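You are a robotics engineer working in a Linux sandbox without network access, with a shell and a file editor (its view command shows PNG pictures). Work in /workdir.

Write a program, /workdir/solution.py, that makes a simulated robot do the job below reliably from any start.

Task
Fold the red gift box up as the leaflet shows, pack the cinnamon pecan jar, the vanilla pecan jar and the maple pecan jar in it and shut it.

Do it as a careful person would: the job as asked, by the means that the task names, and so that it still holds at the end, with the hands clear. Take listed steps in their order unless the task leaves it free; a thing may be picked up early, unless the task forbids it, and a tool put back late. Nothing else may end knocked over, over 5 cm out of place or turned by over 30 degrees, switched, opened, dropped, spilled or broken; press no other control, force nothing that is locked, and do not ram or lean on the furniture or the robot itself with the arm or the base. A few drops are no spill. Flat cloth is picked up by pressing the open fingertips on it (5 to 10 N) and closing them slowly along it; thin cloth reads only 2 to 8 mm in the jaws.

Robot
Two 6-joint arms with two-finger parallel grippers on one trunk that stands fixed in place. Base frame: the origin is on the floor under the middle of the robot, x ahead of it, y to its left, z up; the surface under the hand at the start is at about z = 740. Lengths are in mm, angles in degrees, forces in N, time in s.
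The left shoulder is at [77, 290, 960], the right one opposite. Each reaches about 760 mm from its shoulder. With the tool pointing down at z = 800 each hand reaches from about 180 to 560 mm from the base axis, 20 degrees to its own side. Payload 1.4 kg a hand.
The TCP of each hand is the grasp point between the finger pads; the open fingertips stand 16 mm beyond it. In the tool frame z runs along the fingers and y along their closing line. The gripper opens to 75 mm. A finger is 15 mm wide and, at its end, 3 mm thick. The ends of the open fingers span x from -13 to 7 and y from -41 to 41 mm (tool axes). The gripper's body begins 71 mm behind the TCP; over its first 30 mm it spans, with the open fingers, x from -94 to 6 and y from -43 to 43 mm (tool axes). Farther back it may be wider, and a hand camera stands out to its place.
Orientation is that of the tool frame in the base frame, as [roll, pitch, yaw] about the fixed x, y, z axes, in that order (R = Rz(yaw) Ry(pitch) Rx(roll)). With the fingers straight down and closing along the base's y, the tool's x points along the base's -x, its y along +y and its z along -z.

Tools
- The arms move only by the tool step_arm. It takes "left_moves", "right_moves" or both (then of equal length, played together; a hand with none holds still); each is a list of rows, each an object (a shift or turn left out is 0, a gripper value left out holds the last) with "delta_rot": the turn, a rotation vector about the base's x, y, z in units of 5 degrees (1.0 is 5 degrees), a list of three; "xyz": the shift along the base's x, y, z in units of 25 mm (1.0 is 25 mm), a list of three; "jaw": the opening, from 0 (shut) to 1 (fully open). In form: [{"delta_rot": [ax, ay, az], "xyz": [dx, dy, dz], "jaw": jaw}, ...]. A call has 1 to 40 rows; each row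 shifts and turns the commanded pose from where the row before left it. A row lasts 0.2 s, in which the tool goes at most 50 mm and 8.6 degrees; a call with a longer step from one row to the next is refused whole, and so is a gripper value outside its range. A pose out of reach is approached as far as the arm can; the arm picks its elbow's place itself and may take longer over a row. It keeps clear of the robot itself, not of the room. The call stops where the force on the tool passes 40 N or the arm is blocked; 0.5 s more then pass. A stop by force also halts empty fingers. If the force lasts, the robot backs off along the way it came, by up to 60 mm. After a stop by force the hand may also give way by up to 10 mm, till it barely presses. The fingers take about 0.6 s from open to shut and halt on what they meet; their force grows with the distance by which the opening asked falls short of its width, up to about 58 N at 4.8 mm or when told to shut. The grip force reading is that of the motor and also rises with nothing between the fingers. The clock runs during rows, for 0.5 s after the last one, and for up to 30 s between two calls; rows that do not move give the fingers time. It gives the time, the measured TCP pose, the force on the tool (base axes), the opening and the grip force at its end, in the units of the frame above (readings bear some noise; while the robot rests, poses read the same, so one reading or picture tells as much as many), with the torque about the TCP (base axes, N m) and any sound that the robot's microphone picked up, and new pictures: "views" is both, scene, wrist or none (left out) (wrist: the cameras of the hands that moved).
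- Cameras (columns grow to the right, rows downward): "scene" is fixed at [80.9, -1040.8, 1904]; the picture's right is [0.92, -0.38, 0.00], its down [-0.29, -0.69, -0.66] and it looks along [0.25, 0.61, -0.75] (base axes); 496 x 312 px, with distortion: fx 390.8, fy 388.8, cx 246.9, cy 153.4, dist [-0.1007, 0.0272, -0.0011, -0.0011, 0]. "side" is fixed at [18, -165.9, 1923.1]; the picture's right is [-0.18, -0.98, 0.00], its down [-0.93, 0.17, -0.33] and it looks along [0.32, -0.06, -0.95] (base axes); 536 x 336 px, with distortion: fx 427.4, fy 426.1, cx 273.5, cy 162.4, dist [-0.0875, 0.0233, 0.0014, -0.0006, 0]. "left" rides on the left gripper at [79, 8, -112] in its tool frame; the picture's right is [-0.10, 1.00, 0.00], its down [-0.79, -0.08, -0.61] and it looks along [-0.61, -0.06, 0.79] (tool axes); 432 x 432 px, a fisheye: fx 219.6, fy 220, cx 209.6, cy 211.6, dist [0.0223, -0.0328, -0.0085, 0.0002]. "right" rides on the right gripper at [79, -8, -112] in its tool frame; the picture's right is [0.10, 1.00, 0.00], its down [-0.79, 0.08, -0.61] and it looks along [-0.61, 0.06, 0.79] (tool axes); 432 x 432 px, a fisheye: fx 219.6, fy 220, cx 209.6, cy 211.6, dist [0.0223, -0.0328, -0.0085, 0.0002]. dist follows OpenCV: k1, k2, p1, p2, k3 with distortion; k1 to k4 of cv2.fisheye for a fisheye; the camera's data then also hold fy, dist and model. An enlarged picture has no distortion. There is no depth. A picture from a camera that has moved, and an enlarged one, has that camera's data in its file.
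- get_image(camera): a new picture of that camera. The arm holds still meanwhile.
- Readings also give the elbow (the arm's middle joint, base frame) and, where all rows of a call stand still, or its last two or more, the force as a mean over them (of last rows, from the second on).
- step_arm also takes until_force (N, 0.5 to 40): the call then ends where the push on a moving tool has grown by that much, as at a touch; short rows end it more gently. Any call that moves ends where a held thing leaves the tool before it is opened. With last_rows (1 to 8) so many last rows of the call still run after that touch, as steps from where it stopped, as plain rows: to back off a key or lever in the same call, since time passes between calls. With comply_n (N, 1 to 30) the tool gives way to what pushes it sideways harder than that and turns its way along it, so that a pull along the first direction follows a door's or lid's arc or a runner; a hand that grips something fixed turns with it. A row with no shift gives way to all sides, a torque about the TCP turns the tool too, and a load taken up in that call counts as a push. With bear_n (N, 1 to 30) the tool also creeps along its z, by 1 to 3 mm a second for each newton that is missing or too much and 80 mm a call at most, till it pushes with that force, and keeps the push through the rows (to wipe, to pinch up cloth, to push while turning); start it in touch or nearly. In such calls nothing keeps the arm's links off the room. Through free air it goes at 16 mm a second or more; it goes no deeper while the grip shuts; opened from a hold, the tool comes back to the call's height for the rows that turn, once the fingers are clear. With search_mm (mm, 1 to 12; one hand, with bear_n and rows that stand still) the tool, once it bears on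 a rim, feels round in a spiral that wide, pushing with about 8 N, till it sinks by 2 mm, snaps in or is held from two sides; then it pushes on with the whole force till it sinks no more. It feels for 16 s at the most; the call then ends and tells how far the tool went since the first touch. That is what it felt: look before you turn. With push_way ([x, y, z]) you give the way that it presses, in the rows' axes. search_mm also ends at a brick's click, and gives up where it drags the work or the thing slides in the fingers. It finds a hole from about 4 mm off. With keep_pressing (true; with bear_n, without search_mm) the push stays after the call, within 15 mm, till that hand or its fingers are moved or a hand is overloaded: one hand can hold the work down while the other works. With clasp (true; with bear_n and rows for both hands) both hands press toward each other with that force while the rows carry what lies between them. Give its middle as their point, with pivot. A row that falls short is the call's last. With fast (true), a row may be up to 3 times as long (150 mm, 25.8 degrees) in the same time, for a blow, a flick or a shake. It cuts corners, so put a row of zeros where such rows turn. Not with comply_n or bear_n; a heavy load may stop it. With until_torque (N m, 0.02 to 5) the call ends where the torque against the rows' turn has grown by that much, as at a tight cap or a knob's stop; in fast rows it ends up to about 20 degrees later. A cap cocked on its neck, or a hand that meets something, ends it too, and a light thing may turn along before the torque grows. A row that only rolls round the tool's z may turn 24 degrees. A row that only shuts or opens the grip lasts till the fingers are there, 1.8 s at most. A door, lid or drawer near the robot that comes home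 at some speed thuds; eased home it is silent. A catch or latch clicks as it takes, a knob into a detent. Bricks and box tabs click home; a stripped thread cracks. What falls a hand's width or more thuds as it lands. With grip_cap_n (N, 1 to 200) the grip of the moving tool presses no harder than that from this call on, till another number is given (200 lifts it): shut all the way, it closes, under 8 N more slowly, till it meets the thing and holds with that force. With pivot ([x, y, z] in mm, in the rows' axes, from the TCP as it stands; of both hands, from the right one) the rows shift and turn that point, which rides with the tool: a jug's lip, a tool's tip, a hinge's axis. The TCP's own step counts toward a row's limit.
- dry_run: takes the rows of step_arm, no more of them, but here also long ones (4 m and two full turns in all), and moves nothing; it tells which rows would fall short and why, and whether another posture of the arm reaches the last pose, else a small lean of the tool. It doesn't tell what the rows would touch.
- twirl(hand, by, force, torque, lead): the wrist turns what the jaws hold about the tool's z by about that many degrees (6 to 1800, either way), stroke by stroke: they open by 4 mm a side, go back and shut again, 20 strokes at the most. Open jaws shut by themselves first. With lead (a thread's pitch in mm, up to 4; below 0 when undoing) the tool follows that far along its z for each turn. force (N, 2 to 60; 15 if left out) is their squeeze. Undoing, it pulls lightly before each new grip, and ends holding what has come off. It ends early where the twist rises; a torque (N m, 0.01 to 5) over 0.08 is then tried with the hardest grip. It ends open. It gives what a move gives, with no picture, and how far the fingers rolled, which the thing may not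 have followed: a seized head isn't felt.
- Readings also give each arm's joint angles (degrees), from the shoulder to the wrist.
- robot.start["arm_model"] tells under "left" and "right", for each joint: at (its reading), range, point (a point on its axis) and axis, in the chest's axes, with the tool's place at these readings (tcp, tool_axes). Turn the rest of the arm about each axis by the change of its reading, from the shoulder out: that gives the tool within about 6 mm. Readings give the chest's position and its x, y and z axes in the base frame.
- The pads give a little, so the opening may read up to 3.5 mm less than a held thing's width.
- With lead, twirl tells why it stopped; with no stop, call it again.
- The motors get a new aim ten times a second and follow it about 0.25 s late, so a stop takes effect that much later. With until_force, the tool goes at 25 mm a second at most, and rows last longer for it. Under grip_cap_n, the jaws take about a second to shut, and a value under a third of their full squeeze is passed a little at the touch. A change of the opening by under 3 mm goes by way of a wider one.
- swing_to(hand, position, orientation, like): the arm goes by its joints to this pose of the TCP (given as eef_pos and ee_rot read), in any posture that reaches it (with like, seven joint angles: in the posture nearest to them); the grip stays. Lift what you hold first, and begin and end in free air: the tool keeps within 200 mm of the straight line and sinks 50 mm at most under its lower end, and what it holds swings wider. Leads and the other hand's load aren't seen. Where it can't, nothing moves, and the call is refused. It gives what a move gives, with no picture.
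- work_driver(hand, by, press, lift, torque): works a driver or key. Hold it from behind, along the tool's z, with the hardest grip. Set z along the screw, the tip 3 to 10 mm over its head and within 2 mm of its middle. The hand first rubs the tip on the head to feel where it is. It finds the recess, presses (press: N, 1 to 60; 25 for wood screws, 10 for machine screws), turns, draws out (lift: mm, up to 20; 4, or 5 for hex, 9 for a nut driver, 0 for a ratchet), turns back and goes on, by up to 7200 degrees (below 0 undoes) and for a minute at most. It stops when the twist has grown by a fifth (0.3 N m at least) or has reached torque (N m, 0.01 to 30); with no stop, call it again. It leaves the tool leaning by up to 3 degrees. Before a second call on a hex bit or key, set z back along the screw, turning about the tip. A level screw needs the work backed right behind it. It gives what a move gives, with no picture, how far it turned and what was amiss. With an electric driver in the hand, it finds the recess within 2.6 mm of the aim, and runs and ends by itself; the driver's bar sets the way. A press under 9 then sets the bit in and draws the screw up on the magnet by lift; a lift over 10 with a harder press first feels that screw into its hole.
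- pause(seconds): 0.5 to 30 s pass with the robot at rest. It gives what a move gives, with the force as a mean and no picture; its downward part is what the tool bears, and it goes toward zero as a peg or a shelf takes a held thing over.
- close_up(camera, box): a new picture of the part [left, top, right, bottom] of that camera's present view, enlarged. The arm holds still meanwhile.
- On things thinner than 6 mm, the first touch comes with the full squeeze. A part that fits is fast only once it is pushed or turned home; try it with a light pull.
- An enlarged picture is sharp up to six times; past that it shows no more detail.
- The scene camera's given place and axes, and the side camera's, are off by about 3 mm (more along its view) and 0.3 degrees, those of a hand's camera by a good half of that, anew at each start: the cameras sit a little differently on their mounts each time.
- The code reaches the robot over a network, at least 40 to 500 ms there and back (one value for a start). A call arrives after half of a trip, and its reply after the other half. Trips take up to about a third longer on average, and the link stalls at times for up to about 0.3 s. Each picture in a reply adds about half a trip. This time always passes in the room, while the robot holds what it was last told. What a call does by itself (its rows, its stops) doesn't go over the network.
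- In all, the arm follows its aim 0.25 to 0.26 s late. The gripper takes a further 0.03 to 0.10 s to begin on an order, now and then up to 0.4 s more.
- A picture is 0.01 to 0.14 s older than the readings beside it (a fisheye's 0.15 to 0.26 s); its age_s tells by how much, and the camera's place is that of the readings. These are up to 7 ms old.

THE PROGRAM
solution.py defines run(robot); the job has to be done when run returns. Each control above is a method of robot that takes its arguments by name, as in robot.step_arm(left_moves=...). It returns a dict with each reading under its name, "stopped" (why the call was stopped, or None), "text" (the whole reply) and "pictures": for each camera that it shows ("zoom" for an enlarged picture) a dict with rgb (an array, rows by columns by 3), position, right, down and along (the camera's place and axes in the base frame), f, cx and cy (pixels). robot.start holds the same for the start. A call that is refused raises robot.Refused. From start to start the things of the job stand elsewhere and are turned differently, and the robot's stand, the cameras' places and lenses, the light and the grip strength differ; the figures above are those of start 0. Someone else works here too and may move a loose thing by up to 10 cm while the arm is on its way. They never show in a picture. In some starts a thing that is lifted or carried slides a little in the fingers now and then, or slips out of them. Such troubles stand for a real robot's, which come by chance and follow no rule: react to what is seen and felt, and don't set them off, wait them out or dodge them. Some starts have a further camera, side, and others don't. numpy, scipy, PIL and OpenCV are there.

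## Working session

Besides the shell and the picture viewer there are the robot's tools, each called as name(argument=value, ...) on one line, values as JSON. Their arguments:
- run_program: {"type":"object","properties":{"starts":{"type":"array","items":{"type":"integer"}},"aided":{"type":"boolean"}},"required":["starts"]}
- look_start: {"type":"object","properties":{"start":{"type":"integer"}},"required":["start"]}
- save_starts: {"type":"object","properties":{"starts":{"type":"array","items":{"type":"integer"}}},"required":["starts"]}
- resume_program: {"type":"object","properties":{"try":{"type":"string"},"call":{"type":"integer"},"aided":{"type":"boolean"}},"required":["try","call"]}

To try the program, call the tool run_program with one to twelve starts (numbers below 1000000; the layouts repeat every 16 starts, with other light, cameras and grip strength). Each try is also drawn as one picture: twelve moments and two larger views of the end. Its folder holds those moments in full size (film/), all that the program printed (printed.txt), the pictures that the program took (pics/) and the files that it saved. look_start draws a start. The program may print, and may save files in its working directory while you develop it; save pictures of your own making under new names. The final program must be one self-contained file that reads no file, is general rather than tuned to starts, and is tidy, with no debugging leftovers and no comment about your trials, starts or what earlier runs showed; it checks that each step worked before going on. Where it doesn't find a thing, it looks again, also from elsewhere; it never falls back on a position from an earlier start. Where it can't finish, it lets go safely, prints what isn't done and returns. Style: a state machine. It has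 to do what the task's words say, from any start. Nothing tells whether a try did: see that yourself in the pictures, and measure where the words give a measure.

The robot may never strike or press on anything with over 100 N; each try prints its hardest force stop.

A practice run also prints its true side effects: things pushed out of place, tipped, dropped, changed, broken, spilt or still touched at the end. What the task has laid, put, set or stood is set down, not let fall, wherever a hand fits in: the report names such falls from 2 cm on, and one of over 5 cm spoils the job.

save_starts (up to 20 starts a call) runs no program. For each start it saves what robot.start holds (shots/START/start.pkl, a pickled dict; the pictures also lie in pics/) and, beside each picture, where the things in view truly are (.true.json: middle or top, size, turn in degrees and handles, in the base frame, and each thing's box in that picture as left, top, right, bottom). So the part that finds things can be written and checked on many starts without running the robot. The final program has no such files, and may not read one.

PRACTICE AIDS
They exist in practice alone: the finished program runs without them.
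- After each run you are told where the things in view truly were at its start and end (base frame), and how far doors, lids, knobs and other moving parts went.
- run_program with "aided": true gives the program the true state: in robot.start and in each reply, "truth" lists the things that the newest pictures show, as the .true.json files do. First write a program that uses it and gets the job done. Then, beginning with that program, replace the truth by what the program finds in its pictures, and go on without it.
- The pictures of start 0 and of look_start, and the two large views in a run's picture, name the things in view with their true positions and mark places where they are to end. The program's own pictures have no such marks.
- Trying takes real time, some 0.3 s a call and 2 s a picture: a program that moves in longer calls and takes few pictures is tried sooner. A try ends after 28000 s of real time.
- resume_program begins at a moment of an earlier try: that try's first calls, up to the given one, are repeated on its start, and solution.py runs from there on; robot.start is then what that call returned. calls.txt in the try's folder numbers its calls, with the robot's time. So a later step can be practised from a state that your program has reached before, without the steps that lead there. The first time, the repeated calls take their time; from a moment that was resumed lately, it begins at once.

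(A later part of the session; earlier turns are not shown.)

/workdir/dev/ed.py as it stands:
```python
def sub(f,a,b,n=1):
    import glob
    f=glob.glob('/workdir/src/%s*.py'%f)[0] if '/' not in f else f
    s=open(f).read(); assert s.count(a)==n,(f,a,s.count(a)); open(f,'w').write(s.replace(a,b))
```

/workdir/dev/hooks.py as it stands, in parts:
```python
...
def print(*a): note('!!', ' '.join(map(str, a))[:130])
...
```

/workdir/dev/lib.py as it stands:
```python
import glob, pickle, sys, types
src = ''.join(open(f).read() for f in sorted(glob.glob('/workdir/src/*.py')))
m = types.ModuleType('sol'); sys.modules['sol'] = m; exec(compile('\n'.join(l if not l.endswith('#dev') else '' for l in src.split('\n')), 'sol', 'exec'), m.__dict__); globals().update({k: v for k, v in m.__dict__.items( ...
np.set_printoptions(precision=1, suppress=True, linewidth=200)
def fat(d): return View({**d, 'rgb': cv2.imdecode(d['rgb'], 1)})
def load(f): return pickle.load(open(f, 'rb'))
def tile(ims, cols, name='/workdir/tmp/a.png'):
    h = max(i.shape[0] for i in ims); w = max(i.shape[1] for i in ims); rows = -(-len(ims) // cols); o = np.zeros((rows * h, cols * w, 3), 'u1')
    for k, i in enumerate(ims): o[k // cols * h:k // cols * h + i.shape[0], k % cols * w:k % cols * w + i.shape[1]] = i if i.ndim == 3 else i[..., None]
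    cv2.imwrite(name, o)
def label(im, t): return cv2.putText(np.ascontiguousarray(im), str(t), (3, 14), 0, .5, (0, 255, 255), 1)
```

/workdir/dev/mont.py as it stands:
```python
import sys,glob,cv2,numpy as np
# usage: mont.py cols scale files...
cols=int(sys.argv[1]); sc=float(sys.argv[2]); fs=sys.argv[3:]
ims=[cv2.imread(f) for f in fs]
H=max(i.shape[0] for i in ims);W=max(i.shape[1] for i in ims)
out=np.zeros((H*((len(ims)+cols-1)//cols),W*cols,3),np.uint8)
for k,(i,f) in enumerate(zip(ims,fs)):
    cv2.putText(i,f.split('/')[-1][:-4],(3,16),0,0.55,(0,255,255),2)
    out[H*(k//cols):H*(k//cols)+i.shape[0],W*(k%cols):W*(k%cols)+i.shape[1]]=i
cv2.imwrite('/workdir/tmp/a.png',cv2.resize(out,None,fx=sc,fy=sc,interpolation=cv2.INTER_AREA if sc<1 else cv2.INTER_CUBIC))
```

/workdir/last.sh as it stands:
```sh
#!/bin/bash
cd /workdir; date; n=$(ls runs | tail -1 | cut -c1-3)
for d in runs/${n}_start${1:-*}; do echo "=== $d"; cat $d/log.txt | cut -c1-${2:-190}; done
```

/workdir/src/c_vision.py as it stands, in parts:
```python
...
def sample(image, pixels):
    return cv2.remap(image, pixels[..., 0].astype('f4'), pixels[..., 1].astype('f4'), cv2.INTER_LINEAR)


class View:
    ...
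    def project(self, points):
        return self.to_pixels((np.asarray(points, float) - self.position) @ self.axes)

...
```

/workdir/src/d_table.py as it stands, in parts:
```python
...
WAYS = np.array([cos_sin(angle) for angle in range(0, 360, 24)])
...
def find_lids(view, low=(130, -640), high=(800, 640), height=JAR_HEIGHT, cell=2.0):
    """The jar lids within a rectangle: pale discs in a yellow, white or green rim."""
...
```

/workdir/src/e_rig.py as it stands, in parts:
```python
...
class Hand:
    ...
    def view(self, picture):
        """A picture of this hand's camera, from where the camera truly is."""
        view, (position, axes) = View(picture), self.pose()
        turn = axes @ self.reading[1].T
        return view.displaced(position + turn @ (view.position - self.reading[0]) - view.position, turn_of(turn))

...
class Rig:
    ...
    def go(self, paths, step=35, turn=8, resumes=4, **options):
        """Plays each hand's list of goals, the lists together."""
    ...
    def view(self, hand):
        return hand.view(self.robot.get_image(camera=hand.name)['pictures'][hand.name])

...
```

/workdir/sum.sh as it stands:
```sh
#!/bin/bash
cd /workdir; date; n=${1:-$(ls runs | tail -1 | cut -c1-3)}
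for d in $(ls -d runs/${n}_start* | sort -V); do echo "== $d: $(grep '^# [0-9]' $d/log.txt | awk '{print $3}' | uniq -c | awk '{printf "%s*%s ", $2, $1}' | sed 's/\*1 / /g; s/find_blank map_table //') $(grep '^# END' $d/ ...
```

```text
truly, at the end (base frame, mm): red gift box middle [409.0, 3.0, 742.0], turned -89.0 degrees; cinnamon pecan jar middle [509.0, 403.0, 761.0], turned -41.0 degrees; red gift box inside top [413.0, 3.0, 743.0], turned -89.0 degrees; vanilla pecan jar middle [291.0, 416.0, 761.0], turned -32.0 degrees; maple pecan jar middle [283.0, -456.0, 761.0], turned -128.0 degrees; red gift box right wall top middle [413.0, -169.0, 742.0], turned to 0.2 degrees (shut 90.0, open 0.0); red gift box right outer wall middle [412.0, -133.0, 741.0], turned to -0.0 degrees (shut 90.0, open 0.0); red gift box left wall top middle [406.0, 175.0, 742.0], turned to 0.2 degrees (shut 90.0, open 0.0); red gift box left inner wall middle [405.0, 210.0, 742.0], turned to -0.0 degrees (shut 90.0, open 0.0); red gift box right inner wall middle [414.0, -204.0, 742.0], turned to 0.0 degrees (shut 90.0, open 0.0); red gift box left outer wall middle [406.0, 139.0, 741.0], turned to -0.0 degrees (shut 90.0, open 0.0); red gift box right front ear middle [324.0, -124.0, 742.0], turned to 0.1 degrees (shut 90.0, open 0.0); red gift box left front ear middle [319.0, 126.0, 742.0], turned to 0.1 degrees (shut 90.0, open 0.0); red gift box right back ear middle [500.0, -120.0, 742.0], turned to 0.2 degrees (shut 90.0, open 0.0); red gift box left back ear middle [494.0, 130.0, 742.0], turned to 0.0 degrees (shut 90.0, open 0.0); red gift box front wall middle [321.0, 1.0, 742.0], turned to 0.1 degrees (shut 90.0, open 0.0)
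truly, parts that move: red gift box left inner wall turns from 90 (shut) to 0 (open) degrees: 0 at the start, 0 to 0 on the way, -0 at the end; red gift box left wall top turns from 90 (shut) to 0 (open) degrees: 0 at the start, 0 to 0.2 on the way, 0.2 at the end; red gift box left outer wall turns from 90 (shut) to 0 (open) degrees: -0 at the start, -0 to -0 on the way, -0 at the end; red gift box left back ear turns from 90 (shut) to 0 (open) degrees: 0 at the start, 0 to 0 on the way, 0 at the end; red gift box left front ear turns from 90 (shut) to 0 (open) degrees: -0 at the start, -0 to 0.1 on the way, 0.1 at the end; red gift box front wall turns from 90 (shut) to 0 (open) degrees: 0 at the start, 0 to 0.1 on the way, 0.1 at the end; red gift box left lid wing turns from 90 (shut) to 0 (open) degrees: 0 at the start, 0 to 0.1 on the way, 0.1 at the end; red gift box right front ear turns from 90 (shut) to 0 (open) degrees: -0 at the start, -0 to 0.1 on the way, 0.1 at the end

start 6: the program ran to its end; ended at 57 s after 48 calls; force stops 0; side effects: none; picture: runs/068_start6/film.png
truly, at the start (base frame, mm): red gift box middle [307.0, 0.0, 741.0], turned -68.0 degrees; cinnamon pecan jar middle [436.0, 405.0, 761.0], turned -71.0 degrees; red gift box inside top [311.0, 1.0, 743.0], turned -68.0 degrees; vanilla pecan jar middle [420.0, 293.0, 761.0], turned -70.0 degrees; maple pecan jar middle [311.0, -451.0, 761.0], turned -64.0 degrees; large flame ring middle [305.0, 230.0, 749.0], turned -81.0 degrees; red gift box right outer wall middle [359.0, -126.0, 741.0], turned to -0.0 degrees (shut 90.0, open 0.0); red gift box left back ear middle [340.0, 149.0, 741.0], turned to 0.0 degrees (shut 90.0, open 0.0); red gift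 box right front ear middle [273.0, -149.0, 741.0], turned to -0.0 degrees (shut 90.0, open 0.0); red gift box right wall top middle [372.0, -159.0, 741.0], turned to 0.0 degrees (shut 90.0, open 0.0); red gift box left inner wall middle [228.0, 191.0, 741.0], turned to 0.0 degrees (shut 90.0, open 0.0); red gift box left wall top middle [241.0, 158.0, 741.0], turned to 0.0 degrees (shut 90.0, open 0.0); red gift box front wall middle [225.0, -34.0, 741.0], turned to 0.0 degrees (shut 90.0, open 0.0); red gift box right back ear middle [436.0, -83.0, 741.0], turned to 0.0 degrees (shut 90.0, open 0.0); red gift box left lid wing middle [426.0, 174.0, 741.0], turned to 0.0 degrees (shut 90.0, open 0.0); red gift box left outer wall middle [255.0, 125.0, 741.0], turned to -0.0 degrees (shut 90.0, open 0.0)
truly, at the end (base frame, mm): red gift box middle [403.0, -75.0, 742.0], turned -84.0 degrees; cinnamon pecan jar middle [436.0, 405.0, 761.0], turned -71.0 degrees; red gift box inside top [407.0, -75.0, 743.0], turned -84.0 degrees; vanilla pecan jar middle [420.0, 293.0, 761.0], turned -70.0 degrees; maple pecan jar middle [311.0, -451.0, 761.0], turned -64.0 degrees; red gift box left wall top middle [386.0, 96.0, 742.0], turned to 0.3 degrees (shut 90.0, open 0.0); red gift box left outer wall middle [389.0, 60.0, 742.0], turned to 0.0 degrees (shut 90.0, open 0.0); red gift box right wall top middle [420.0, -246.0, 742.0], turned to 0.4 degrees (shut 90.0, open 0.0); red gift box left inner wall middle [382.0, 131.0, 742.0], turned to 0.0 degrees (shut 90.0, open 0.0); red gift box right outer wall middle [417.0, -211.0, 741.0], turned to -0.0 degrees (shut 90.0, open 0.0); red gift box right inner wall middle [424.0, -282.0, 742.0], turned to 0.1 degrees (shut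 90.0, open 0.0); red gift box right front ear middle [328.0, -209.0, 742.0], turned to 0.0 degrees (shut 90.0, open 0.0); red gift box left front ear middle [303.0, 40.0, 742.0], turned to 0.1 degrees (shut 90.0, open 0.0); red gift box left back ear middle [478.0, 58.0, 742.0], turned to -0.0 degrees (shut 90.0, open 0.0); red gift box right back ear middle [503.0, -191.0, 742.0], turned to 0.1 degrees (shut 90.0, open 0.0); large flame ring middle [305.0, 230.0, 749.0], turned -81.0 degrees
truly, parts that move: red gift box right outer wall turns from 90 (shut) to 0 (open) degrees: -0 at the start, -0 to -0 on the way, -0 at the end; red gift box left back ear turns from 90 (shut) to 0 (open) degrees: 0 at the start, 0 to 0 on the way, -0 at the end; red gift box right front ear turns from 90 (shut) to 0 (open) degrees: -0 at the start, -0 to -0 on the way, 0 at the end; red gift box right wall top turns from 90 (shut) to 0 (open) degrees: 0 at the start, 0 to 0.4 on the way, 0.4 at the end; red gift box left inner wall turns from 90 (shut) to 0 (open) degrees: 0 at the start, 0 to 0 on the way, 0 at the end; red gift box left wall top turns from 90 (shut) to 0 (open) degrees: 0 at the start, 0 to 0.3 on the way, 0.3 at the end; red gift box front wall turns from 90 (shut) to 0 (open) degrees: 0 at the start, 0 to 0 on the way, 0 at the end; red gift box right back ear turns from 90 (shut) to 0 (open) degrees: 0 at the start, 0 to 0.1 on the way, 0.1 at the end

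start 7: the program ran to its end; ended at 84 s after 71 calls; force stops 0; side effects: none; picture: runs/068_start7/film.png
truly, at the start (base frame, mm): red gift box middle [407.0, -108.0, 741.0], turned -49.0 degrees; cinnamon pecan jar middle [450.0, 256.0, 761.0], turned -38.0 degrees; red gift box inside top [410.0, -105.0, 743.0], turned -49.0 degrees; vanilla pecan jar middle [566.0, 241.0, 761.0], turned -128.0 degrees; maple pecan jar middle [343.0, -402.0, 761.0], turned -28.0 degrees; red gift box left inner wall middle [271.0, 49.0, 741.0], turned to -0.0 degrees (shut 90.0, open 0.0); large flame ring middle [355.0, 180.0, 749.0], turned -81.0 degrees; red gift box left wall top middle [295.0, 22.0, 741.0], turned to -0.0 degrees (shut 90.0, open 0.0); red gift box left back ear middle [391.0, 44.0, 741.0], turned to 0.0 degrees (shut 90.0, open 0.0); red gift box left outer wall middle [318.0, -5.0, 741.0], turned to -0.0 degrees (shut 90.0, open 0.0); red gift box left lid wing middle [464.0, 96.0, 741.0], turned to 0.0 degrees (shut 90.0, open 0.0); red gift box left front ear middle [259.0, -71.0, 741.0], turned to -0.0 degrees (shut 90.0, open 0.0); red gift box front wall middle [341.0, -166.0, 741.0], turned to 0.0 degrees (shut 90.0, open 0.0); red gift box back wall middle [475.0, -49.0, 741.0], turned to -0.0 degrees (shut 90.0, open 0.0); red gift box lid middle [541.0, 8.0, 741.0], turned to -0.0 degrees (shut 90.0, open 0.0); red gift box right front ear middle [423.0, -259.0, 741.0], turned to -0.0 degrees (shut 90.0, open 0.0)
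truly, at the end (base frame, mm): red gift box middle [386.0, -134.0, 742.0], turned -90.0 degrees; cinnamon pecan jar middle [450.0, 256.0, 761.0], turned -38.0 degrees; red gift box inside top [390.0, -134.0, 743.0], turned -90.0 degrees; vanilla pecan jar middle [566.0, 241.0, 761.0], turned -128.0 degrees; maple pecan jar middle [316.0, -488.0, 761.0], turned -29.0 degrees; red gift box right outer wall middle [387.0, -270.0, 742.0], turned to 0.0 degrees (shut 90.0, open 0.0); red gift box right wall top middle [387.0, -306.0, 742.0], turned to 0.3 degrees (shut 90.0, open 0.0); red gift box left inner wall middle [386.0, 73.0, 742.0], turned to -0.0 degrees (shut 90.0, open 0.0); red gift box left wall top middle [386.0, 38.0, 742.0], turned to -0.0 degrees (shut 90.0, open 0.0); red gift box right inner wall middle [387.0, -341.0, 742.0], turned to 0.1 degrees (shut 90.0, open 0.0); red gift box left outer wall middle [386.0, 2.0, 742.0], turned to 0.0 degrees (shut 90.0, open 0.0); red gift box right back ear middle [474.0, -258.0, 742.0], turned to 0.1 degrees (shut 90.0, open 0.0); red gift box right front ear middle [299.0, -259.0, 742.0], turned to 0.1 degrees (shut 90.0, open 0.0); large flame ring middle [355.0, 180.0, 749.0], turned -81.0 degrees; red gift box left front ear middle [298.0, -9.0, 742.0], turned to 0.1 degrees (shut 90.0, open 0.0); red gift box left back ear middle [474.0, -8.0, 742.0], turned to 0.0 degrees (shut 90.0, open 0.0)
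truly, parts that move: red gift box left inner wall turns from 90 (shut) to 0 (open) degrees: -0 at the start, -0 to -0 on the way, -0 at the end; red gift box left wall top turns from 90 (shut) to 0 (open) degrees: -0 at the start, -0 to -0 on the way, -0 at the end; red gift box left back ear turns from 90 (shut) to 0 (open) degrees: 0 at the start, 0 to 0 on the way, 0 at the end; red gift box left outer wall turns from 90 (shut) to 0 (open) degrees: -0 at the start, -0 to -0 on the way, 0 at the end; red gift box left lid wing turns from 90 (shut) to 0 (open) degrees: 0 at the start, 0 to 0.1 on the way, 0.1 at the end; red gift box left front ear turns from 90 (shut) to 0 (open) degrees: -0 at the start, -0 to 0.1 on the way, 0.1 at the end; red gift box front wall turns from 90 (shut) to 0 (open) degrees: 0 at the start, 0 to 0 on the way, 0 at the end; red gift box back wall turns from 90 (shut) to 0 (open) degrees: -0 at the start, -0 to -0 on the way, 0 at the end

start 8: the program ran to its end; ended at 91 s after 104 calls; force stops 0; side effects: none; picture: runs/068_start8/film.png
truly, at the start (base frame, mm): red gift box middle [329.0, -112.0, 741.0], turned -107.0 degrees; cinnamon pecan jar middle [442.0, 289.0, 761.0], turned 74.0 degrees; red gift box inside top [333.0, -113.0, 743.0], turned -107.0 degrees; vanilla pecan jar middle [510.0, 152.0, 761.0], turned -16.0 degrees; maple pecan jar middle [315.0, -424.0, 761.0], turned -19.0 degrees; red gift box right outer wall middle [289.0, -241.0, 741.0], turned to -0.0 degrees (shut 90.0, open 0.0); red gift box right back ear middle [376.0, -257.0, 741.0], turned to 0.0 degrees (shut 90.0, open 0.0); red gift box left front ear middle [283.0, 34.0, 741.0], turned to -0.0 degrees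 (shut 90.0, open 0.0); red gift box right wall top middle [278.0, -276.0, 741.0], turned to 0.0 degrees (shut 90.0, open 0.0); red gift box back wall middle [415.0, -138.0, 741.0], turned to -0.0 degrees (shut 90.0, open 0.0); red gift box right inner wall middle [268.0, -309.0, 741.0], turned to 0.0 degrees (shut 90.0, open 0.0); red gift box right front ear middle [209.0, -205.0, 741.0], turned to -0.0 degrees (shut 90.0, open 0.0); red gift box left wall top middle [380.0, 53.0, 741.0], turned to 0.0 degrees (shut 90.0, open 0.0); red gift box left inner wall middle [391.0, 86.0, 741.0], turned to 0.0 degrees (shut 90.0, open 0.0); red gift box left outer wall middle [370.0, 18.0, 741.0], turned to -0.0 degrees (shut 90.0, open 0.0); red gift box right lid wing middle [464.0, -275.0, 741.0], turned to 0.0 degrees (shut 90.0, open 0.0)
truly, at the end (base frame, mm): red gift box middle [329.0, -112.0, 741.0], turned -107.0 degrees; cinnamon pecan jar middle [442.0, 289.0, 761.0], turned 74.0 degrees; red gift box inside top [333.0, -113.0, 743.0], turned -107.0 degrees; vanilla pecan jar middle [510.0, 152.0, 761.0], turned -16.0 degrees; maple pecan jar middle [315.0, -424.0, 761.0], turned -19.0 degrees; large flame ring middle [305.0, 280.0, 749.0], turned -81.0 degrees; ramekin middle [445.0, -420.0, 763.0], turned -86.0 degrees; red gift box left inner wall middle [391.0, 86.0, 741.0], turned to 0.0 degrees (shut 90.0, open 0.0); red gift box right lid wing middle [464.0, -275.0, 741.0], turned to 0.0 degrees (shut 90.0, open 0.0); red gift box right back ear middle [376.0, -257.0, 741.0], turned to 0.0 degrees (shut 90.0, open 0.0); red gift box left wall top middle [380.0, 53.0, 741.0], turned to 0.0 degrees (shut 90.0, open 0.0); red gift box right inner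 wall middle [268.0, -309.0, 741.0], turned to 0.0 degrees (shut 90.0, open 0.0); red gift box right wall top middle [278.0, -276.0, 741.0], turned to 0.0 degrees (shut 90.0, open 0.0); red gift box right outer wall middle [289.0, -241.0, 741.0], turned to -0.0 degrees (shut 90.0, open 0.0); red gift box lid middle [498.0, -164.0, 741.0], turned to -0.0 degrees (shut 90.0, open 0.0); red gift box left outer wall middle [370.0, 18.0, 741.0], turned to -0.0 degrees (shut 90.0, open 0.0)
truly, parts that move: red gift box right outer wall turns from 90 (shut) to 0 (open) degrees: -0 at the start, -0 to -0 on the way, -0 at the end; red gift box right back ear turns from 90 (shut) to 0 (open) degrees: 0 at the start, 0 to 0 on the way, 0 at the end; red gift box left front ear turns from 90 (shut) to 0 (open) degrees: -0 at the start, -0 to -0 on the way, -0 at the end; red gift box right wall top turns from 90 (shut) to 0 (open) degrees: 0 at the start, 0 to 0 on the way, 0 at the end; red gift box back wall turns from 90 (shut) to 0 (open) degrees: -0 at the start, -0 to -0 on the way, -0 at the end; red gift box right inner wall turns from 90 (shut) to 0 (open) degrees: 0 at the start, 0 to 0 on the way, 0 at the end; red gift box right front ear turns from 90 (shut) to 0 (open) degrees: -0 at the start, -0 to -0 on the way, -0 at the end; red gift box left wall top turns from 90 (shut) to 0 (open) degrees: 0 at the start, 0 to 0 on the way, 0 at the end

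start 12: the program ran to its end; ended at 117 s after 96 calls; force stops 0; side effects: none; picture: runs/068_start12/film.png
truly, at the start (base frame, mm): red gift box middle [346.0, 105.0, 741.0], turned 142.0 degrees; cinnamon pecan jar middle [531.0, 373.0, 761.0], turned 173.0 degrees; red gift box inside top [343.0, 102.0, 743.0], turned 142.0 degrees; vanilla pecan jar middle [393.0, 445.0, 761.0], turned -38.0 degrees; maple pecan jar middle [207.0, -441.0, 761.0], turned -162.0 degrees; red gift box lid middle [236.0, -33.0, 741.0], turned to -0.0 degrees (shut 90.0, open 0.0); red gift box back wall middle [290.0, 35.0, 741.0], turned to -0.0 degrees (shut 90.0, open 0.0); red gift box right front ear middle [302.0, 251.0, 741.0], turned to -0.0 degrees (shut 90.0, open 0.0); red gift box left lid wing middle [327.0, -105.0, 741.0], turned to 0.0 degrees (shut 90.0, open 0.0); large flame ring middle [255.0, 330.0, 749.0], turned -81.0 degrees; red gift box tuck flap middle [184.0, -99.0, 741.0], turned to -0.0 degrees (shut 90.0, open 0.0); red gift box left back ear middle [389.0, -41.0, 741.0], turned to 0.0 degrees (shut 90.0, open 0.0); red gift box front wall middle [401.0, 175.0, 741.0], turned to 0.0 degrees (shut 90.0, open 0.0); red gift box right lid wing middle [145.0, 39.0, 741.0], turned to 0.0 degrees (shut 90.0, open 0.0); red gift box right outer wall middle [239.0, 190.0, 741.0], turned to -0.0 degrees (shut 90.0, open 0.0); red gift box right back ear middle [193.0, 114.0, 741.0], turned to 0.0 degrees (shut 90.0, open 0.0)
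truly, at the end (base frame, mm): red gift box middle [346.0, 105.0, 741.0], turned 142.0 degrees; cinnamon pecan jar middle [531.0, 373.0, 761.0], turned 173.0 degrees; red gift box inside top [343.0, 102.0, 743.0], turned 142.0 degrees; vanilla pecan jar middle [393.0, 445.0, 761.0], turned -38.0 degrees; maple pecan jar middle [207.0, -441.0, 761.0], turned -162.0 degrees; ramekin middle [395.0, -370.0, 763.0], turned -86.0 degrees; red gift box right front ear middle [302.0, 251.0, 741.0], turned to -0.0 degrees (shut 90.0, open 0.0); large flame ring middle [255.0, 330.0, 749.0], turned -81.0 degrees; red gift box front wall middle [401.0, 175.0, 741.0], turned to 0.0 degrees (shut 90.0, open 0.0); red gift box right outer wall middle [239.0, 190.0, 741.0], turned to -0.0 degrees (shut 90.0, open 0.0); red gift box right wall top middle [211.0, 212.0, 741.0], turned to 0.0 degrees (shut 90.0, open 0.0); red gift box left front ear middle [498.0, 96.0, 741.0], turned to -0.0 degrees (shut 90.0, open 0.0); red gift box right inner wall middle [183.0, 234.0, 741.0], turned to 0.0 degrees (shut 90.0, open 0.0); red gift box tuck flap middle [184.0, -99.0, 741.0], turned to -0.0 degrees (shut 90.0, open 0.0); red gift box left lid wing middle [327.0, -105.0, 741.0], turned to 0.0 degrees (shut 90.0, open 0.0); red gift box left outer wall middle [452.0, 21.0, 741.0], turned to -0.0 degrees (shut 90.0, open 0.0)
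truly, parts that move: red gift box lid turns from 90 (shut) to 0 (open) degrees: -0 at the start, -0 to -0 on the way, -0 at the end; red gift box back wall turns from 90 (shut) to 0 (open) degrees: -0 at the start, -0 to -0 on the way, -0 at the end; red gift box right front ear turns from 90 (shut) to 0 (open) degrees: -0 at the start, -0 to -0 on the way, -0 at the end; red gift box left lid wing turns from 90 (shut) to 0 (open) degrees: 0 at the start, 0 to 0 on the way, 0 at the end; red gift box tuck flap turns from 90 (shut) to 0 (open) degrees: -0 at the start, -0 to -0 on the way, -0 at the end; red gift box left back ear turns from 90 (shut) to 0 (open) degrees: 0 at the start, 0 to 0 on the way, 0 at the end; red gift box front wall turns from 90 (shut) to 0 (open) degrees: 0 at the start, 0 to 0 on the way, 0 at the end; red gift box right lid wing turns from 90 (shut) to 0 (open) degrees: 0 at the start, 0 to 0 on the way, 0 at the end

start 13: the program ran to its end; ended at 103 s after 100 calls; force stops 0; side effects: none; picture: runs/068_start13/film.png
truly, at the start (base frame, mm): red gift box middle [303.0, -130.0, 741.0], turned -95.0 degrees; cinnamon pecan jar middle [436.0, 292.0, 761.0], turned -159.0 degrees; red gift box inside top [307.0, -131.0, 743.0], turned -95.0 degrees; vanilla pecan jar middle [352.0, 420.0, 761.0], turned 175.0 degrees; maple pecan jar middle [249.0, -429.0, 761.0], turned 3.0 degrees; red gift box right back ear middle [380.0, -262.0, 741.0], turned to 0.0 degrees (shut 90.0, open 0.0); red gift box back wall middle [392.0, -138.0, 741.0], turned to -0.0 degrees (shut 90.0, open 0.0); red gift box right lid wing middle [470.0, -261.0, 741.0], turned to 0.0 degrees (shut 90.0, open 0.0); red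 gift box right outer wall middle [292.0, -266.0, 741.0], turned to -0.0 degrees (shut 90.0, open 0.0); red gift box lid middle [479.0, -145.0, 741.0], turned to -0.0 degrees (shut 90.0, open 0.0); red gift box right wall top middle [289.0, -302.0, 741.0], turned to 0.0 degrees (shut 90.0, open 0.0); red gift box right inner wall middle [286.0, -337.0, 741.0], turned to 0.0 degrees (shut 90.0, open 0.0); red gift box right front ear middle [206.0, -248.0, 741.0], turned to -0.0 degrees (shut 90.0, open 0.0); red gift box front wall middle [215.0, -123.0, 741.0], turned to 0.0 degrees (shut 90.0, open 0.0); red gift box tuck flap middle [563.0, -152.0, 741.0], turned to -0.0 degrees (shut 90.0, open 0.0); red gift box left back ear middle [401.0, -13.0, 741.0], turned to 0.0 degrees (shut 90.0, open 0.0)
truly, at the end (base frame, mm): red gift box middle [303.0, -130.0, 741.0], turned -95.0 degrees; cinnamon pecan jar middle [436.0, 292.0, 761.0], turned -159.0 degrees; red gift box inside top [307.0, -131.0, 743.0], turned -95.0 degrees; vanilla pecan jar middle [352.0, 420.0, 761.0], turned 175.0 degrees; maple pecan jar middle [249.0, -429.0, 761.0], turned 3.0 degrees; large flame ring middle [255.0, 230.0, 749.0], turned -81.0 degrees; red gift box right back ear middle [380.0, -262.0, 741.0], turned to 0.0 degrees (shut 90.0, open 0.0); ramekin middle [395.0, -470.0, 763.0], turned -86.0 degrees; red gift box right lid wing middle [470.0, -261.0, 741.0], turned to 0.0 degrees (shut 90.0, open 0.0); red gift box right inner wall middle [286.0, -337.0, 741.0], turned to 0.0 degrees (shut 90.0, open 0.0); red gift box right wall top middle [289.0, -302.0, 741.0], turned to 0.0 degrees (shut 90.0, open 0.0); red gift box left inner wall middle [321.0, 76.0, 741.0],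 turned to 0.0 degrees (shut 90.0, open 0.0); red gift box right outer wall middle [292.0, -266.0, 741.0], turned to -0.0 degrees (shut 90.0, open 0.0); gift box leaflet middle [661.0, -458.0, 873.0], turned -86.0 degrees; red gift box left wall top middle [318.0, 41.0, 741.0], turned to 0.0 degrees (shut 90.0, open 0.0); red gift box lid middle [479.0, -145.0, 741.0], turned to -0.0 degrees (shut 90.0, open 0.0)
truly, parts that move: red gift box right back ear turns from 90 (shut) to 0 (open) degrees: 0 at the start, 0 to 0 on the way, 0 at the end; red gift box back wall turns from 90 (shut) to 0 (open) degrees: -0 at the start, -0 to -0 on the way, -0 at the end; red gift box right lid wing turns from 90 (shut) to 0 (open) degrees: 0 at the start, 0 to 0 on the way, 0 at the end; red gift box right outer wall turns from 90 (shut) to 0 (open) degrees: -0 at the start, -0 to -0 on the way, -0 at the end; red gift box lid turns from 90 (shut) to 0 (open) degrees: -0 at the start, -0 to -0 on the way, -0 at the end; red gift box right wall top turns from 90 (shut) to 0 (open) degrees: 0 at the start, 0 to 0 on the way, 0 at the end; red gift box right inner wall turns from 90 (shut) to 0 (open) degrees: 0 at the start, 0 to 0 on the way, 0 at the end; red gift box right front ear turns from 90 (shut) to 0 (open) degrees: -0 at the start, -0 to -0 on the way, -0 at the end

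start 15: the program ran to its end; ended at 111 s after 111 calls; force stops 0; side effects: none; picture: runs/068_start15/film.png
truly, at the start (base frame, mm): red gift box middle [446.0, -84.0, 741.0], turned -87.0 degrees; cinnamon pecan jar middle [386.0, 225.0, 761.0], turned -117.0 degrees; red gift box inside top [450.0, -84.0, 743.0], turned -87.0 degrees; vanilla pecan jar middle [539.0, 175.0, 761.0], turned 154.0 degrees; maple pecan jar middle [299.0, -465.0, 761.0], turned -154.0 degrees; red gift box left front ear middle [351.0, 36.0, 741.0], turned to -0.0 degrees (shut 90.0, open 0.0); red gift box right front ear middle [365.0, -214.0, 741.0], turned to -0.0 degrees (shut 90.0, open 0.0); large flame ring middle [305.0, 230.0, 749.0], turned -81.0 degrees; red gift box left inner wall middle [435.0, 123.0, 741.0], turned to 0.0 degrees (shut 90.0, open 0.0); red gift box left wall top middle [436.0, 88.0, 741.0], turned to 0.0 degrees (shut 90.0, open 0.0); red gift box left outer wall middle [438.0, 52.0, 741.0], turned to -0.0 degrees (shut 90.0, open 0.0); red gift box right outer wall middle [453.0, -220.0, 741.0], turned to -0.0 degrees (shut 90.0, open 0.0); red gift box right wall top middle [455.0, -256.0, 741.0], turned to 0.0 degrees (shut 90.0, open 0.0); red gift box front wall middle [357.0, -89.0, 741.0], turned to 0.0 degrees (shut 90.0, open 0.0); red gift box right inner wall middle [457.0, -291.0, 741.0], turned to 0.0 degrees (shut 90.0, open 0.0); red gift box left back ear middle [527.0, 46.0, 741.0], turned to 0.0 degrees (shut 90.0, open 0.0)
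truly, at the end (base frame, mm): red gift box middle [446.0, -84.0, 741.0], turned -87.0 degrees; cinnamon pecan jar middle [386.0, 225.0, 761.0], turned -117.0 degrees; red gift box inside top [450.0, -84.0, 743.0], turned -87.0 degrees; vanilla pecan jar middle [539.0, 175.0, 761.0], turned 154.0 degrees; maple pecan jar middle [299.0, -465.0, 761.0], turned -154.0 degrees; large flame ring middle [305.0, 230.0, 749.0], turned -81.0 degrees; red gift box left inner wall middle [435.0, 123.0, 741.0], turned to 0.0 degrees (shut 90.0, open 0.0); red gift box left wall top middle [436.0, 88.0, 741.0], turned to 0.0 degrees (shut 90.0, open 0.0); red gift box left outer wall middle [438.0, 52.0, 741.0], turned to -0.0 degrees (shut 90.0, open 0.0); red gift box right inner wall middle [457.0, -291.0, 741.0], turned to 0.0 degrees (shut 90.0, open 0.0); red gift box left front ear middle [351.0, 36.0, 741.0], turned to -0.0 degrees (shut 90.0, open 0.0); red gift box right wall top middle [455.0, -256.0, 741.0], turned to 0.0 degrees (shut 90.0, open 0.0); red gift box right outer wall middle [453.0, -220.0, 741.0], turned to -0.0 degrees (shut 90.0, open 0.0); red gift box right front ear middle [365.0, -214.0, 741.0], turned to -0.0 degrees (shut 90.0, open 0.0); red gift box left back ear middle [527.0, 46.0, 741.0], turned to 0.0 degrees (shut 90.0, open 0.0); ramekin middle [445.0, -470.0, 763.0], turned -86.0 degrees
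truly, parts that move: red gift box left front ear turns from 90 (shut) to 0 (open) degrees: -0 at the start, -0 to -0 on the way, -0 at the end; red gift box right front ear turns from 90 (shut) to 0 (open) degrees: -0 at the start, -0 to -0 on the way, -0 at the end; red gift box left inner wall turns from 90 (shut) to 0 (open) degrees: 0 at the start, 0 to 0 on the way, 0 at the end; red gift box left wall top turns from 90 (shut) to 0 (open) degrees: 0 at the start, 0 to 0 on the way, 0 at the end; red gift box left outer wall turns from 90 (shut) to 0 (open) degrees: -0 at the start, -0 to -0 on the way, -0 at the end; red gift box right outer wall turns from 90 (shut) to 0 (open) degrees: -0 at the start, -0 to -0 on the way, -0 at the end; red gift box right wall top turns from 90 (shut) to 0 (open) degrees: 0 at the start, 0 to 0 on the way, 0 at the end; red gift box front wall turns from 90 (shut) to 0 (open) degrees: 0 at the start, 0 to 0 on the way, 0 at the end
```

```bash
cd /workdir; ./sum.sh; python3 dev/t_map.py '068*'
```

```text
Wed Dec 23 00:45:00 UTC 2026
== runs/068_start0: clear_jars*4 place_blank*2 front_wall  # END stopped t=80 real=109 cpu=6
  !! putting the jars out of the way: the cinnamon jar is not where it was	# 32 clear_jars
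== runs/068_start1: clear_jars*5  # END stopped t=60 real=92 cpu=9
  !! putting the jars out of the way: there is no room to put a jar aside	# 29 clear_jars
  !! putting the jars out of the way: there is no room to put a jar aside	# 39 clear_jars
  !! putting the jars out of the way: there is no room to put a jar aside	# 49 clear_jars
  !! putting the jars out of the way: there is no room to put a jar aside	# 59 clear_jars
== runs/068_start2: clear_jars*6 place_blank*2 front_wall  # END stopped t=118 real=147 cpu=8
  !! putting the jars out of the way: the cinnamon jar is not where it was	# 33 clear_jars
  !! putting the jars out of the way: the cinnamon jar is not where it was	# 55 clear_jars
== runs/068_start3: clear_jars*7 place_blank*2 front_wall  # END stopped t=163 real=175 cpu=8
  !! putting the jars out of the way: the maple jar is not where it was	# 49 clear_jars
  !! putting the jars out of the way: the maple jar is not where it was	# 73 clear_jars
== runs/068_start4: clear_jars*8  # END stopped t=101 real=119 cpu=8
  !! putting the jars out of the way: the cinnamon jar is not where it was	# 32 clear_jars
  !! putting the jars out of the way: the cinnamon jar is not where it was	# 56 clear_jars
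  !! putting the jars out of the way: the cinnamon jar is not where it was	# 78 clear_jars
  !! putting the jars out of the way: the cinnamon jar is not where it was	# 100 clear_jars
== runs/068_start5: clear_jars*2 place_blank*2 front_wall  # END stopped t=83 real=99 cpu=5
== runs/068_start6: clear_jars place_blank*2 front_wall  # END stopped t=56 real=78 cpu=4
== runs/068_start7: clear_jars*3 place_blank*2 front_wall  # END stopped t=83 real=104 cpu=6
  !! putting the jars out of the way: the maple jar is not where it was	# 32 clear_jars
== runs/068_start8: clear_jars*8  # END stopped t=90 real=131 cpu=8
  !! putting the jars out of the way: the cinnamon jar is not where it was	# 32 clear_jars
  !! putting the jars out of the way: the cinnamon jar is not where it was	# 55 clear_jars
  !! putting the jars out of the way: the cinnamon jar is not where it was	# 77 clear_jars
  !! putting the jars out of the way: the cinnamon jar is not where it was	# 101 clear_jars
== runs/068_start12: clear_jars*8  # END stopped t=115 real=140 cpu=11
  !! putting the jars out of the way: out of reach	# 30 clear_jars
  !! putting the jars out of the way: out of reach	# 50 clear_jars
  !! putting the jars out of the way: out of reach	# 71 clear_jars
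  !! putting the jars out of the way: out of reach	# 93 clear_jars
== runs/068_start13: clear_jars*8  # END stopped t=101 real=133 cpu=7
  !! putting the jars out of the way: the cinnamon jar is not where it was	# 32 clear_jars
  !! putting the jars out of the way: the cinnamon jar is not where it was	# 53 clear_jars
  !! putting the jars out of the way: the cinnamon jar is not where it was	# 74 clear_jars
  !! putting the jars out of the way: the cinnamon jar is not where it was	# 97 clear_jars
== runs/068_start15: clear_jars*9  # END stopped t=110 real=126 cpu=8
  !! putting the jars out of the way: the cinnamon jar is not where it was	# 33 clear_jars
  !! putting the jars out of the way: the cinnamon jar is not where it was	# 54 clear_jars
  !! putting the jars out of the way: the cinnamon jar is not where it was	# 78 clear_jars
  !! putting the jars out of the way: the cinnamon jar is not where it was	# 108 clear_jars
068_start0 [400.   0.   0.] 128.0  c [577. 125.]->[580. 240.]
068_start1 [400. -80.   0.] 196.0  cinnamon FAIL v [481. 179.]->[520. 240.]
068_start12 [400.  25.   0.] 148.0  m [ 207. -440.]->[ 280. -460.]
068_start13 [400.   0.   0.] 144.0  c [436. 297.]->[520. 300.] m [ 251. -427.]->[ 280. -460.]
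068_start15 [400. -80.   0.] 196.0  c [390. 223.]->[420. 300.] v [538. 171.]->[540. 240.]
068_start2 [435. -15.   0.] 292.0  c [560. 192.]->[520. 380.]
068_start3 [400. -80.   0.] 188.0  v [420. 196.]->[400. 300.] m [ 466. -358.]->[ 300. -460.]
068_start4 [400.  85.   0.] 136.0  c [407. 405.]->[400. 460.] v [389. 296.]->[520. 300.]
068_start5 [400.  15.   0.] 148.0  m [ 290. -207.]->[ 280. -460.]
068_start6 [400. -80.   0.] 188.0 
068_start7 [ 400. -130.    0.] 236.0  m [ 345. -404.]->[ 340. -500.]
068_start8 [400. -40.   0.] 188.0  c [439. 293.]->[440. 340.] v [505. 157.]->[520. 240.]
```

View /workdir/tmp/a.png

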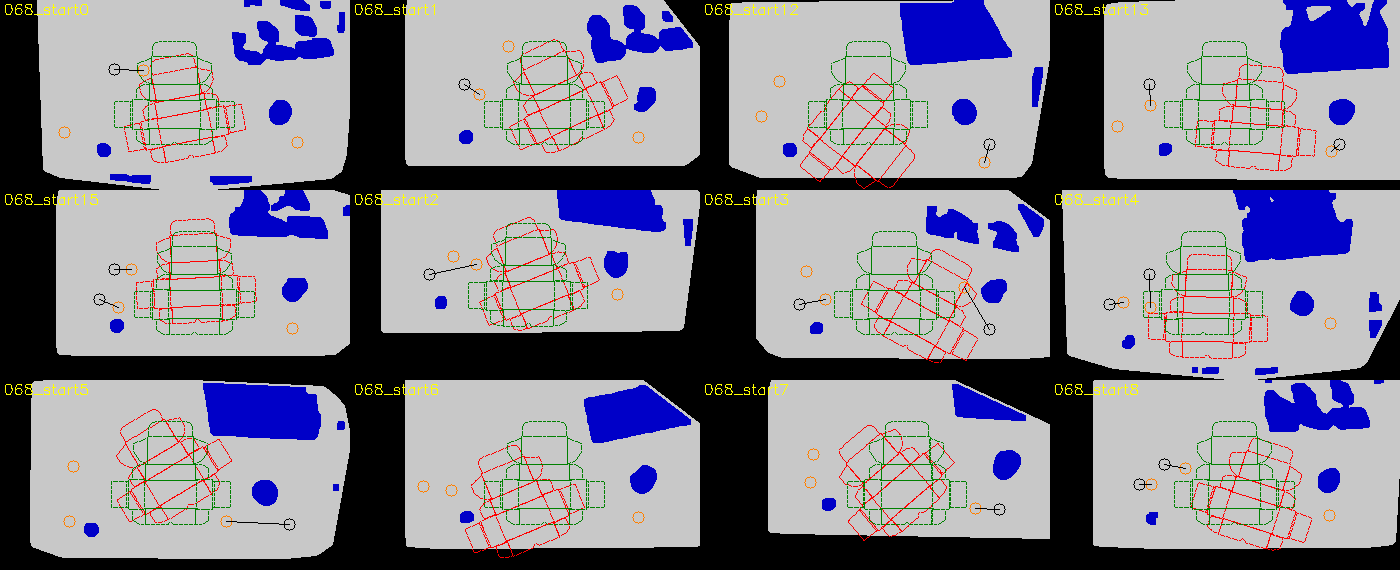

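```bash
cd /workdir
grep -h -A3 "^  park" runs/068_start12/log.txt | head -5; grep -h " at .* true" runs/068_start*/log.txt | awk '{printf "%s; ", $0}' | sed 's/  */ /g' | cut -c1-1500; f=""; for s in 0 2 4 7 8 15; do f="$f $(ls runs/068_start$s/*_jar.jpg | head -1)"; done; python3 dev/mont.py 3 1 $f
```

```text
  park maple [ 207.5 -440.5   80. ] [ 280. -460.   30.] 0
   > 30 right hand out of reach, approached as far as the arm can: row 10 (row 10: 
  !! putting the jars out of the way: out of reach
# 30 clear_jars t=37 real=49
--
 32 cinnamon at 577,125 true 578,121,761 seen ; 56 cinnamon at 576,122 true 578,121,761 seen cinnamon 578,121 0.46; 32 cinnamon at 436,297 true 436,292,761 seen ; 53 cinnamon at 435,299 true 436,292,761 seen ; 74 cinnamon at 436,298 true 436,292,761 seen ; 97 cinnamon at 435,299 true 436,292,761 seen ; 33 cinnamon at 390,223 true 386,225,761 seen ; 54 cinnamon at 386,229 true 386,225,761 seen ; 78 cinnamon at 389,223 true 386,225,761 seen ; 108 cinnamon at 387,230 true 386,225,761 seen ; 33 cinnamon at 560,192 true 566,189,761 seen ; 55 cinnamon at 560,191 true 566,189,761 seen ; 79 cinnamon at 561,192 true 566,189,761 seen cinnamon 566,185 0.44; 34 vanilla at 420,196 true 431,204,761 seen vanilla 421,205 0.07; 49 maple at 466,-358 true 469,-355,764 seen ; 73 maple at 466,-358 true 469,-355,764 seen ; 96 maple at 466,-359 true 469,-355,764 seen maple 469,-358 0.49; 32 cinnamon at 407,405 true 411,401,761 seen ; 56 cinnamon at 407,406 true 411,401,761 seen ; 78 cinnamon at 407,404 true 411,401,761 seen ; 100 cinnamon at 406,405 true 411,401,761 seen ; 32 maple at 290,-207 true 290,-205,761 seen maple 290,-203 0.51; 32 maple at 345,-404 true 316,-488,761 seen ; 32 cinnamon at 439,293 true 442,289,761 seen ; 55 cinnamon at 438,294 true 442,289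,761 seen ; 77 cinnamon at 439,293 true 442,289,761 seen ; 101 cinnamon at 438,292 true 442,289,761 seen ; 
```

View /workdir/tmp/a.png

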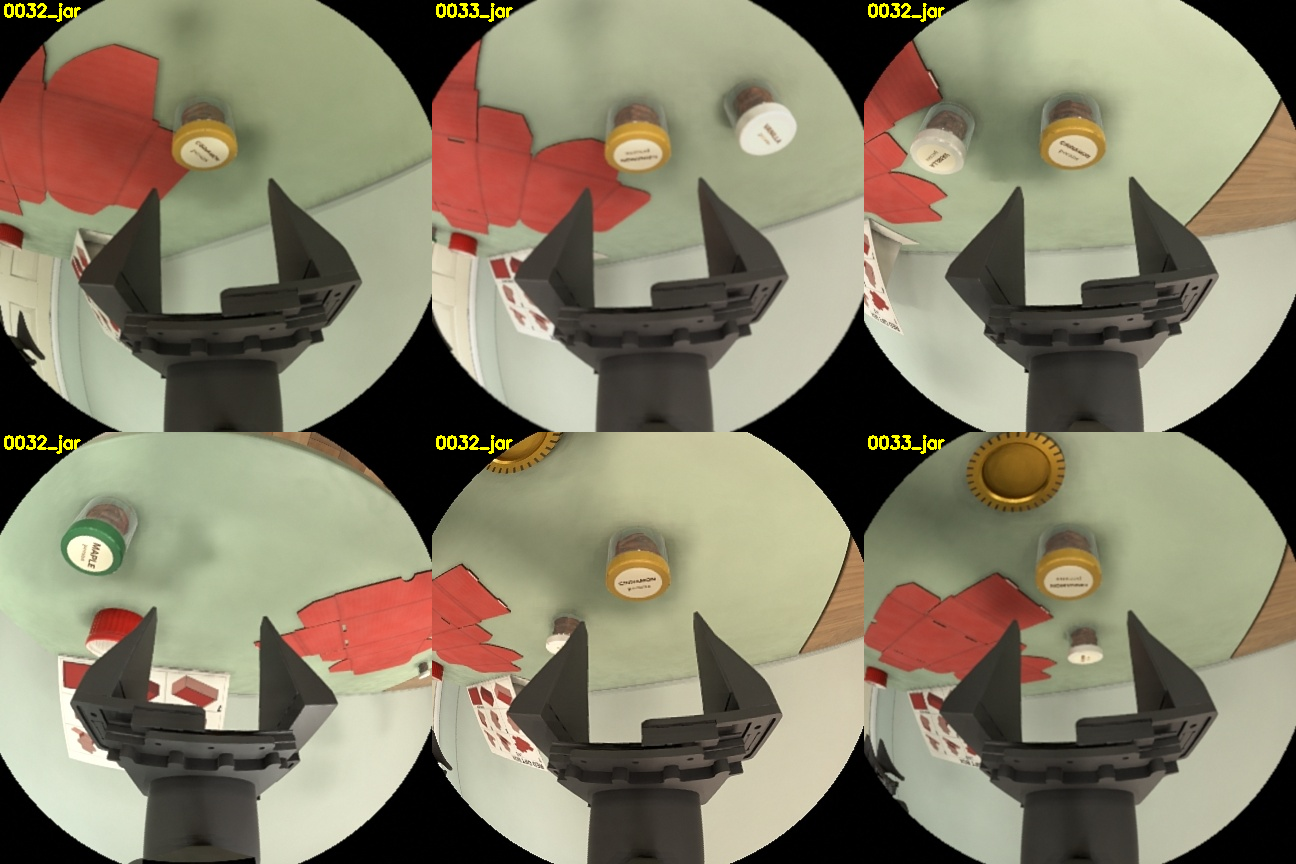

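```bash
cd /workdir; cat > tmp/t.py <<'E'
import sys; sys.path.insert(0,'dev')
from lib import *
import lib
old=lib.m.name_lid
def spy(view,middle):
    ring=lambda image,r: sample(image, view.project(middle + r * np.c_[WAYS, np.zeros(len(WAYS))])[None])[0]
    lab=ring(view.rgb,14); paper=np.median(lab,0)
    print('   ',middle[:2],paper,'even %.2f in %.2f stand %.2f sat %.2f pal %.2f'%(np.sort(lab.min(1))[2]/paper.min(),ring(view.rgb,6)[:,1].mean()/paper[1],ring((view.table|view.card).astype('f4'),33).mean(),paper.min()/paper.max(),paper.min()/view.table_pallor),old(view,middle)); return old(view,middle)
lib.m.name_lid=spy
for s in (0,2,3,4,8,13,15):
  for f in sorted(glob.glob('runs/068_start%d/*_jar.pkl'%s))[:1+(s==3)]:
    v,spot=load(f); find_lids(fat(v),spot-60,spot+60,cell=1.)
E
python3 tmp/t.py
```

```text
    [577.3 121.6] [205.5 193.6 151.8] even 0.86 in 0.83 stand 0.84 sat 0.74 pal 1.22 None
    [558.3 181.9] [200.8 182.2 140.9] even 0.41 in 1.01 stand 0.77 sat 0.70 pal 1.01 None
    [563.7 187.4] [217.3 202.3 166.3] even 0.96 in 0.85 stand 0.80 sat 0.77 pal 1.20 None
    [412.6 214.7] [255.  254.5 232.4] even 0.89 in 1.00 stand 0.80 sat 0.91 pal 1.30 vanilla
    [421.4 204.7] [254.3 250.  204.8] even 0.87 in 0.90 stand 0.87 sat 0.81 pal 1.14 vanilla
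    [ 467.7 -357.9] [201.7 188.4 159.7] even 0.88 in 0.74 stand 0.81 sat 0.79 pal 1.00 None
    [ 440.7 -354.9] [84.2 98.6 73. ] even 0.78 in 0.91 stand 0.87 sat 0.74 pal 0.46 None
    [ 466.7 -353.9] [186.3 181.1 152.4] even 0.93 in 0.80 stand 0.89 sat 0.82 pal 0.96 None
    [407.  406.9] [216.8 200.8 163.4] even 0.97 in 0.87 stand 0.87 sat 0.75 pal 1.06 None
    [436.4 291.3] [214.  190.  150.2] even 0.98 in 0.86 stand 0.87 sat 0.70 pal 1.05 None
    [434.7 296.9] [186.4 185.7 162.1] even 0.99 in 0.88 stand 0.87 sat 0.87 pal 1.24 None
    [387.1 221.8] [199.1 182.2 147. ] even 0.99 in 0.87 stand 0.87 sat 0.74 pal 1.11 None
```

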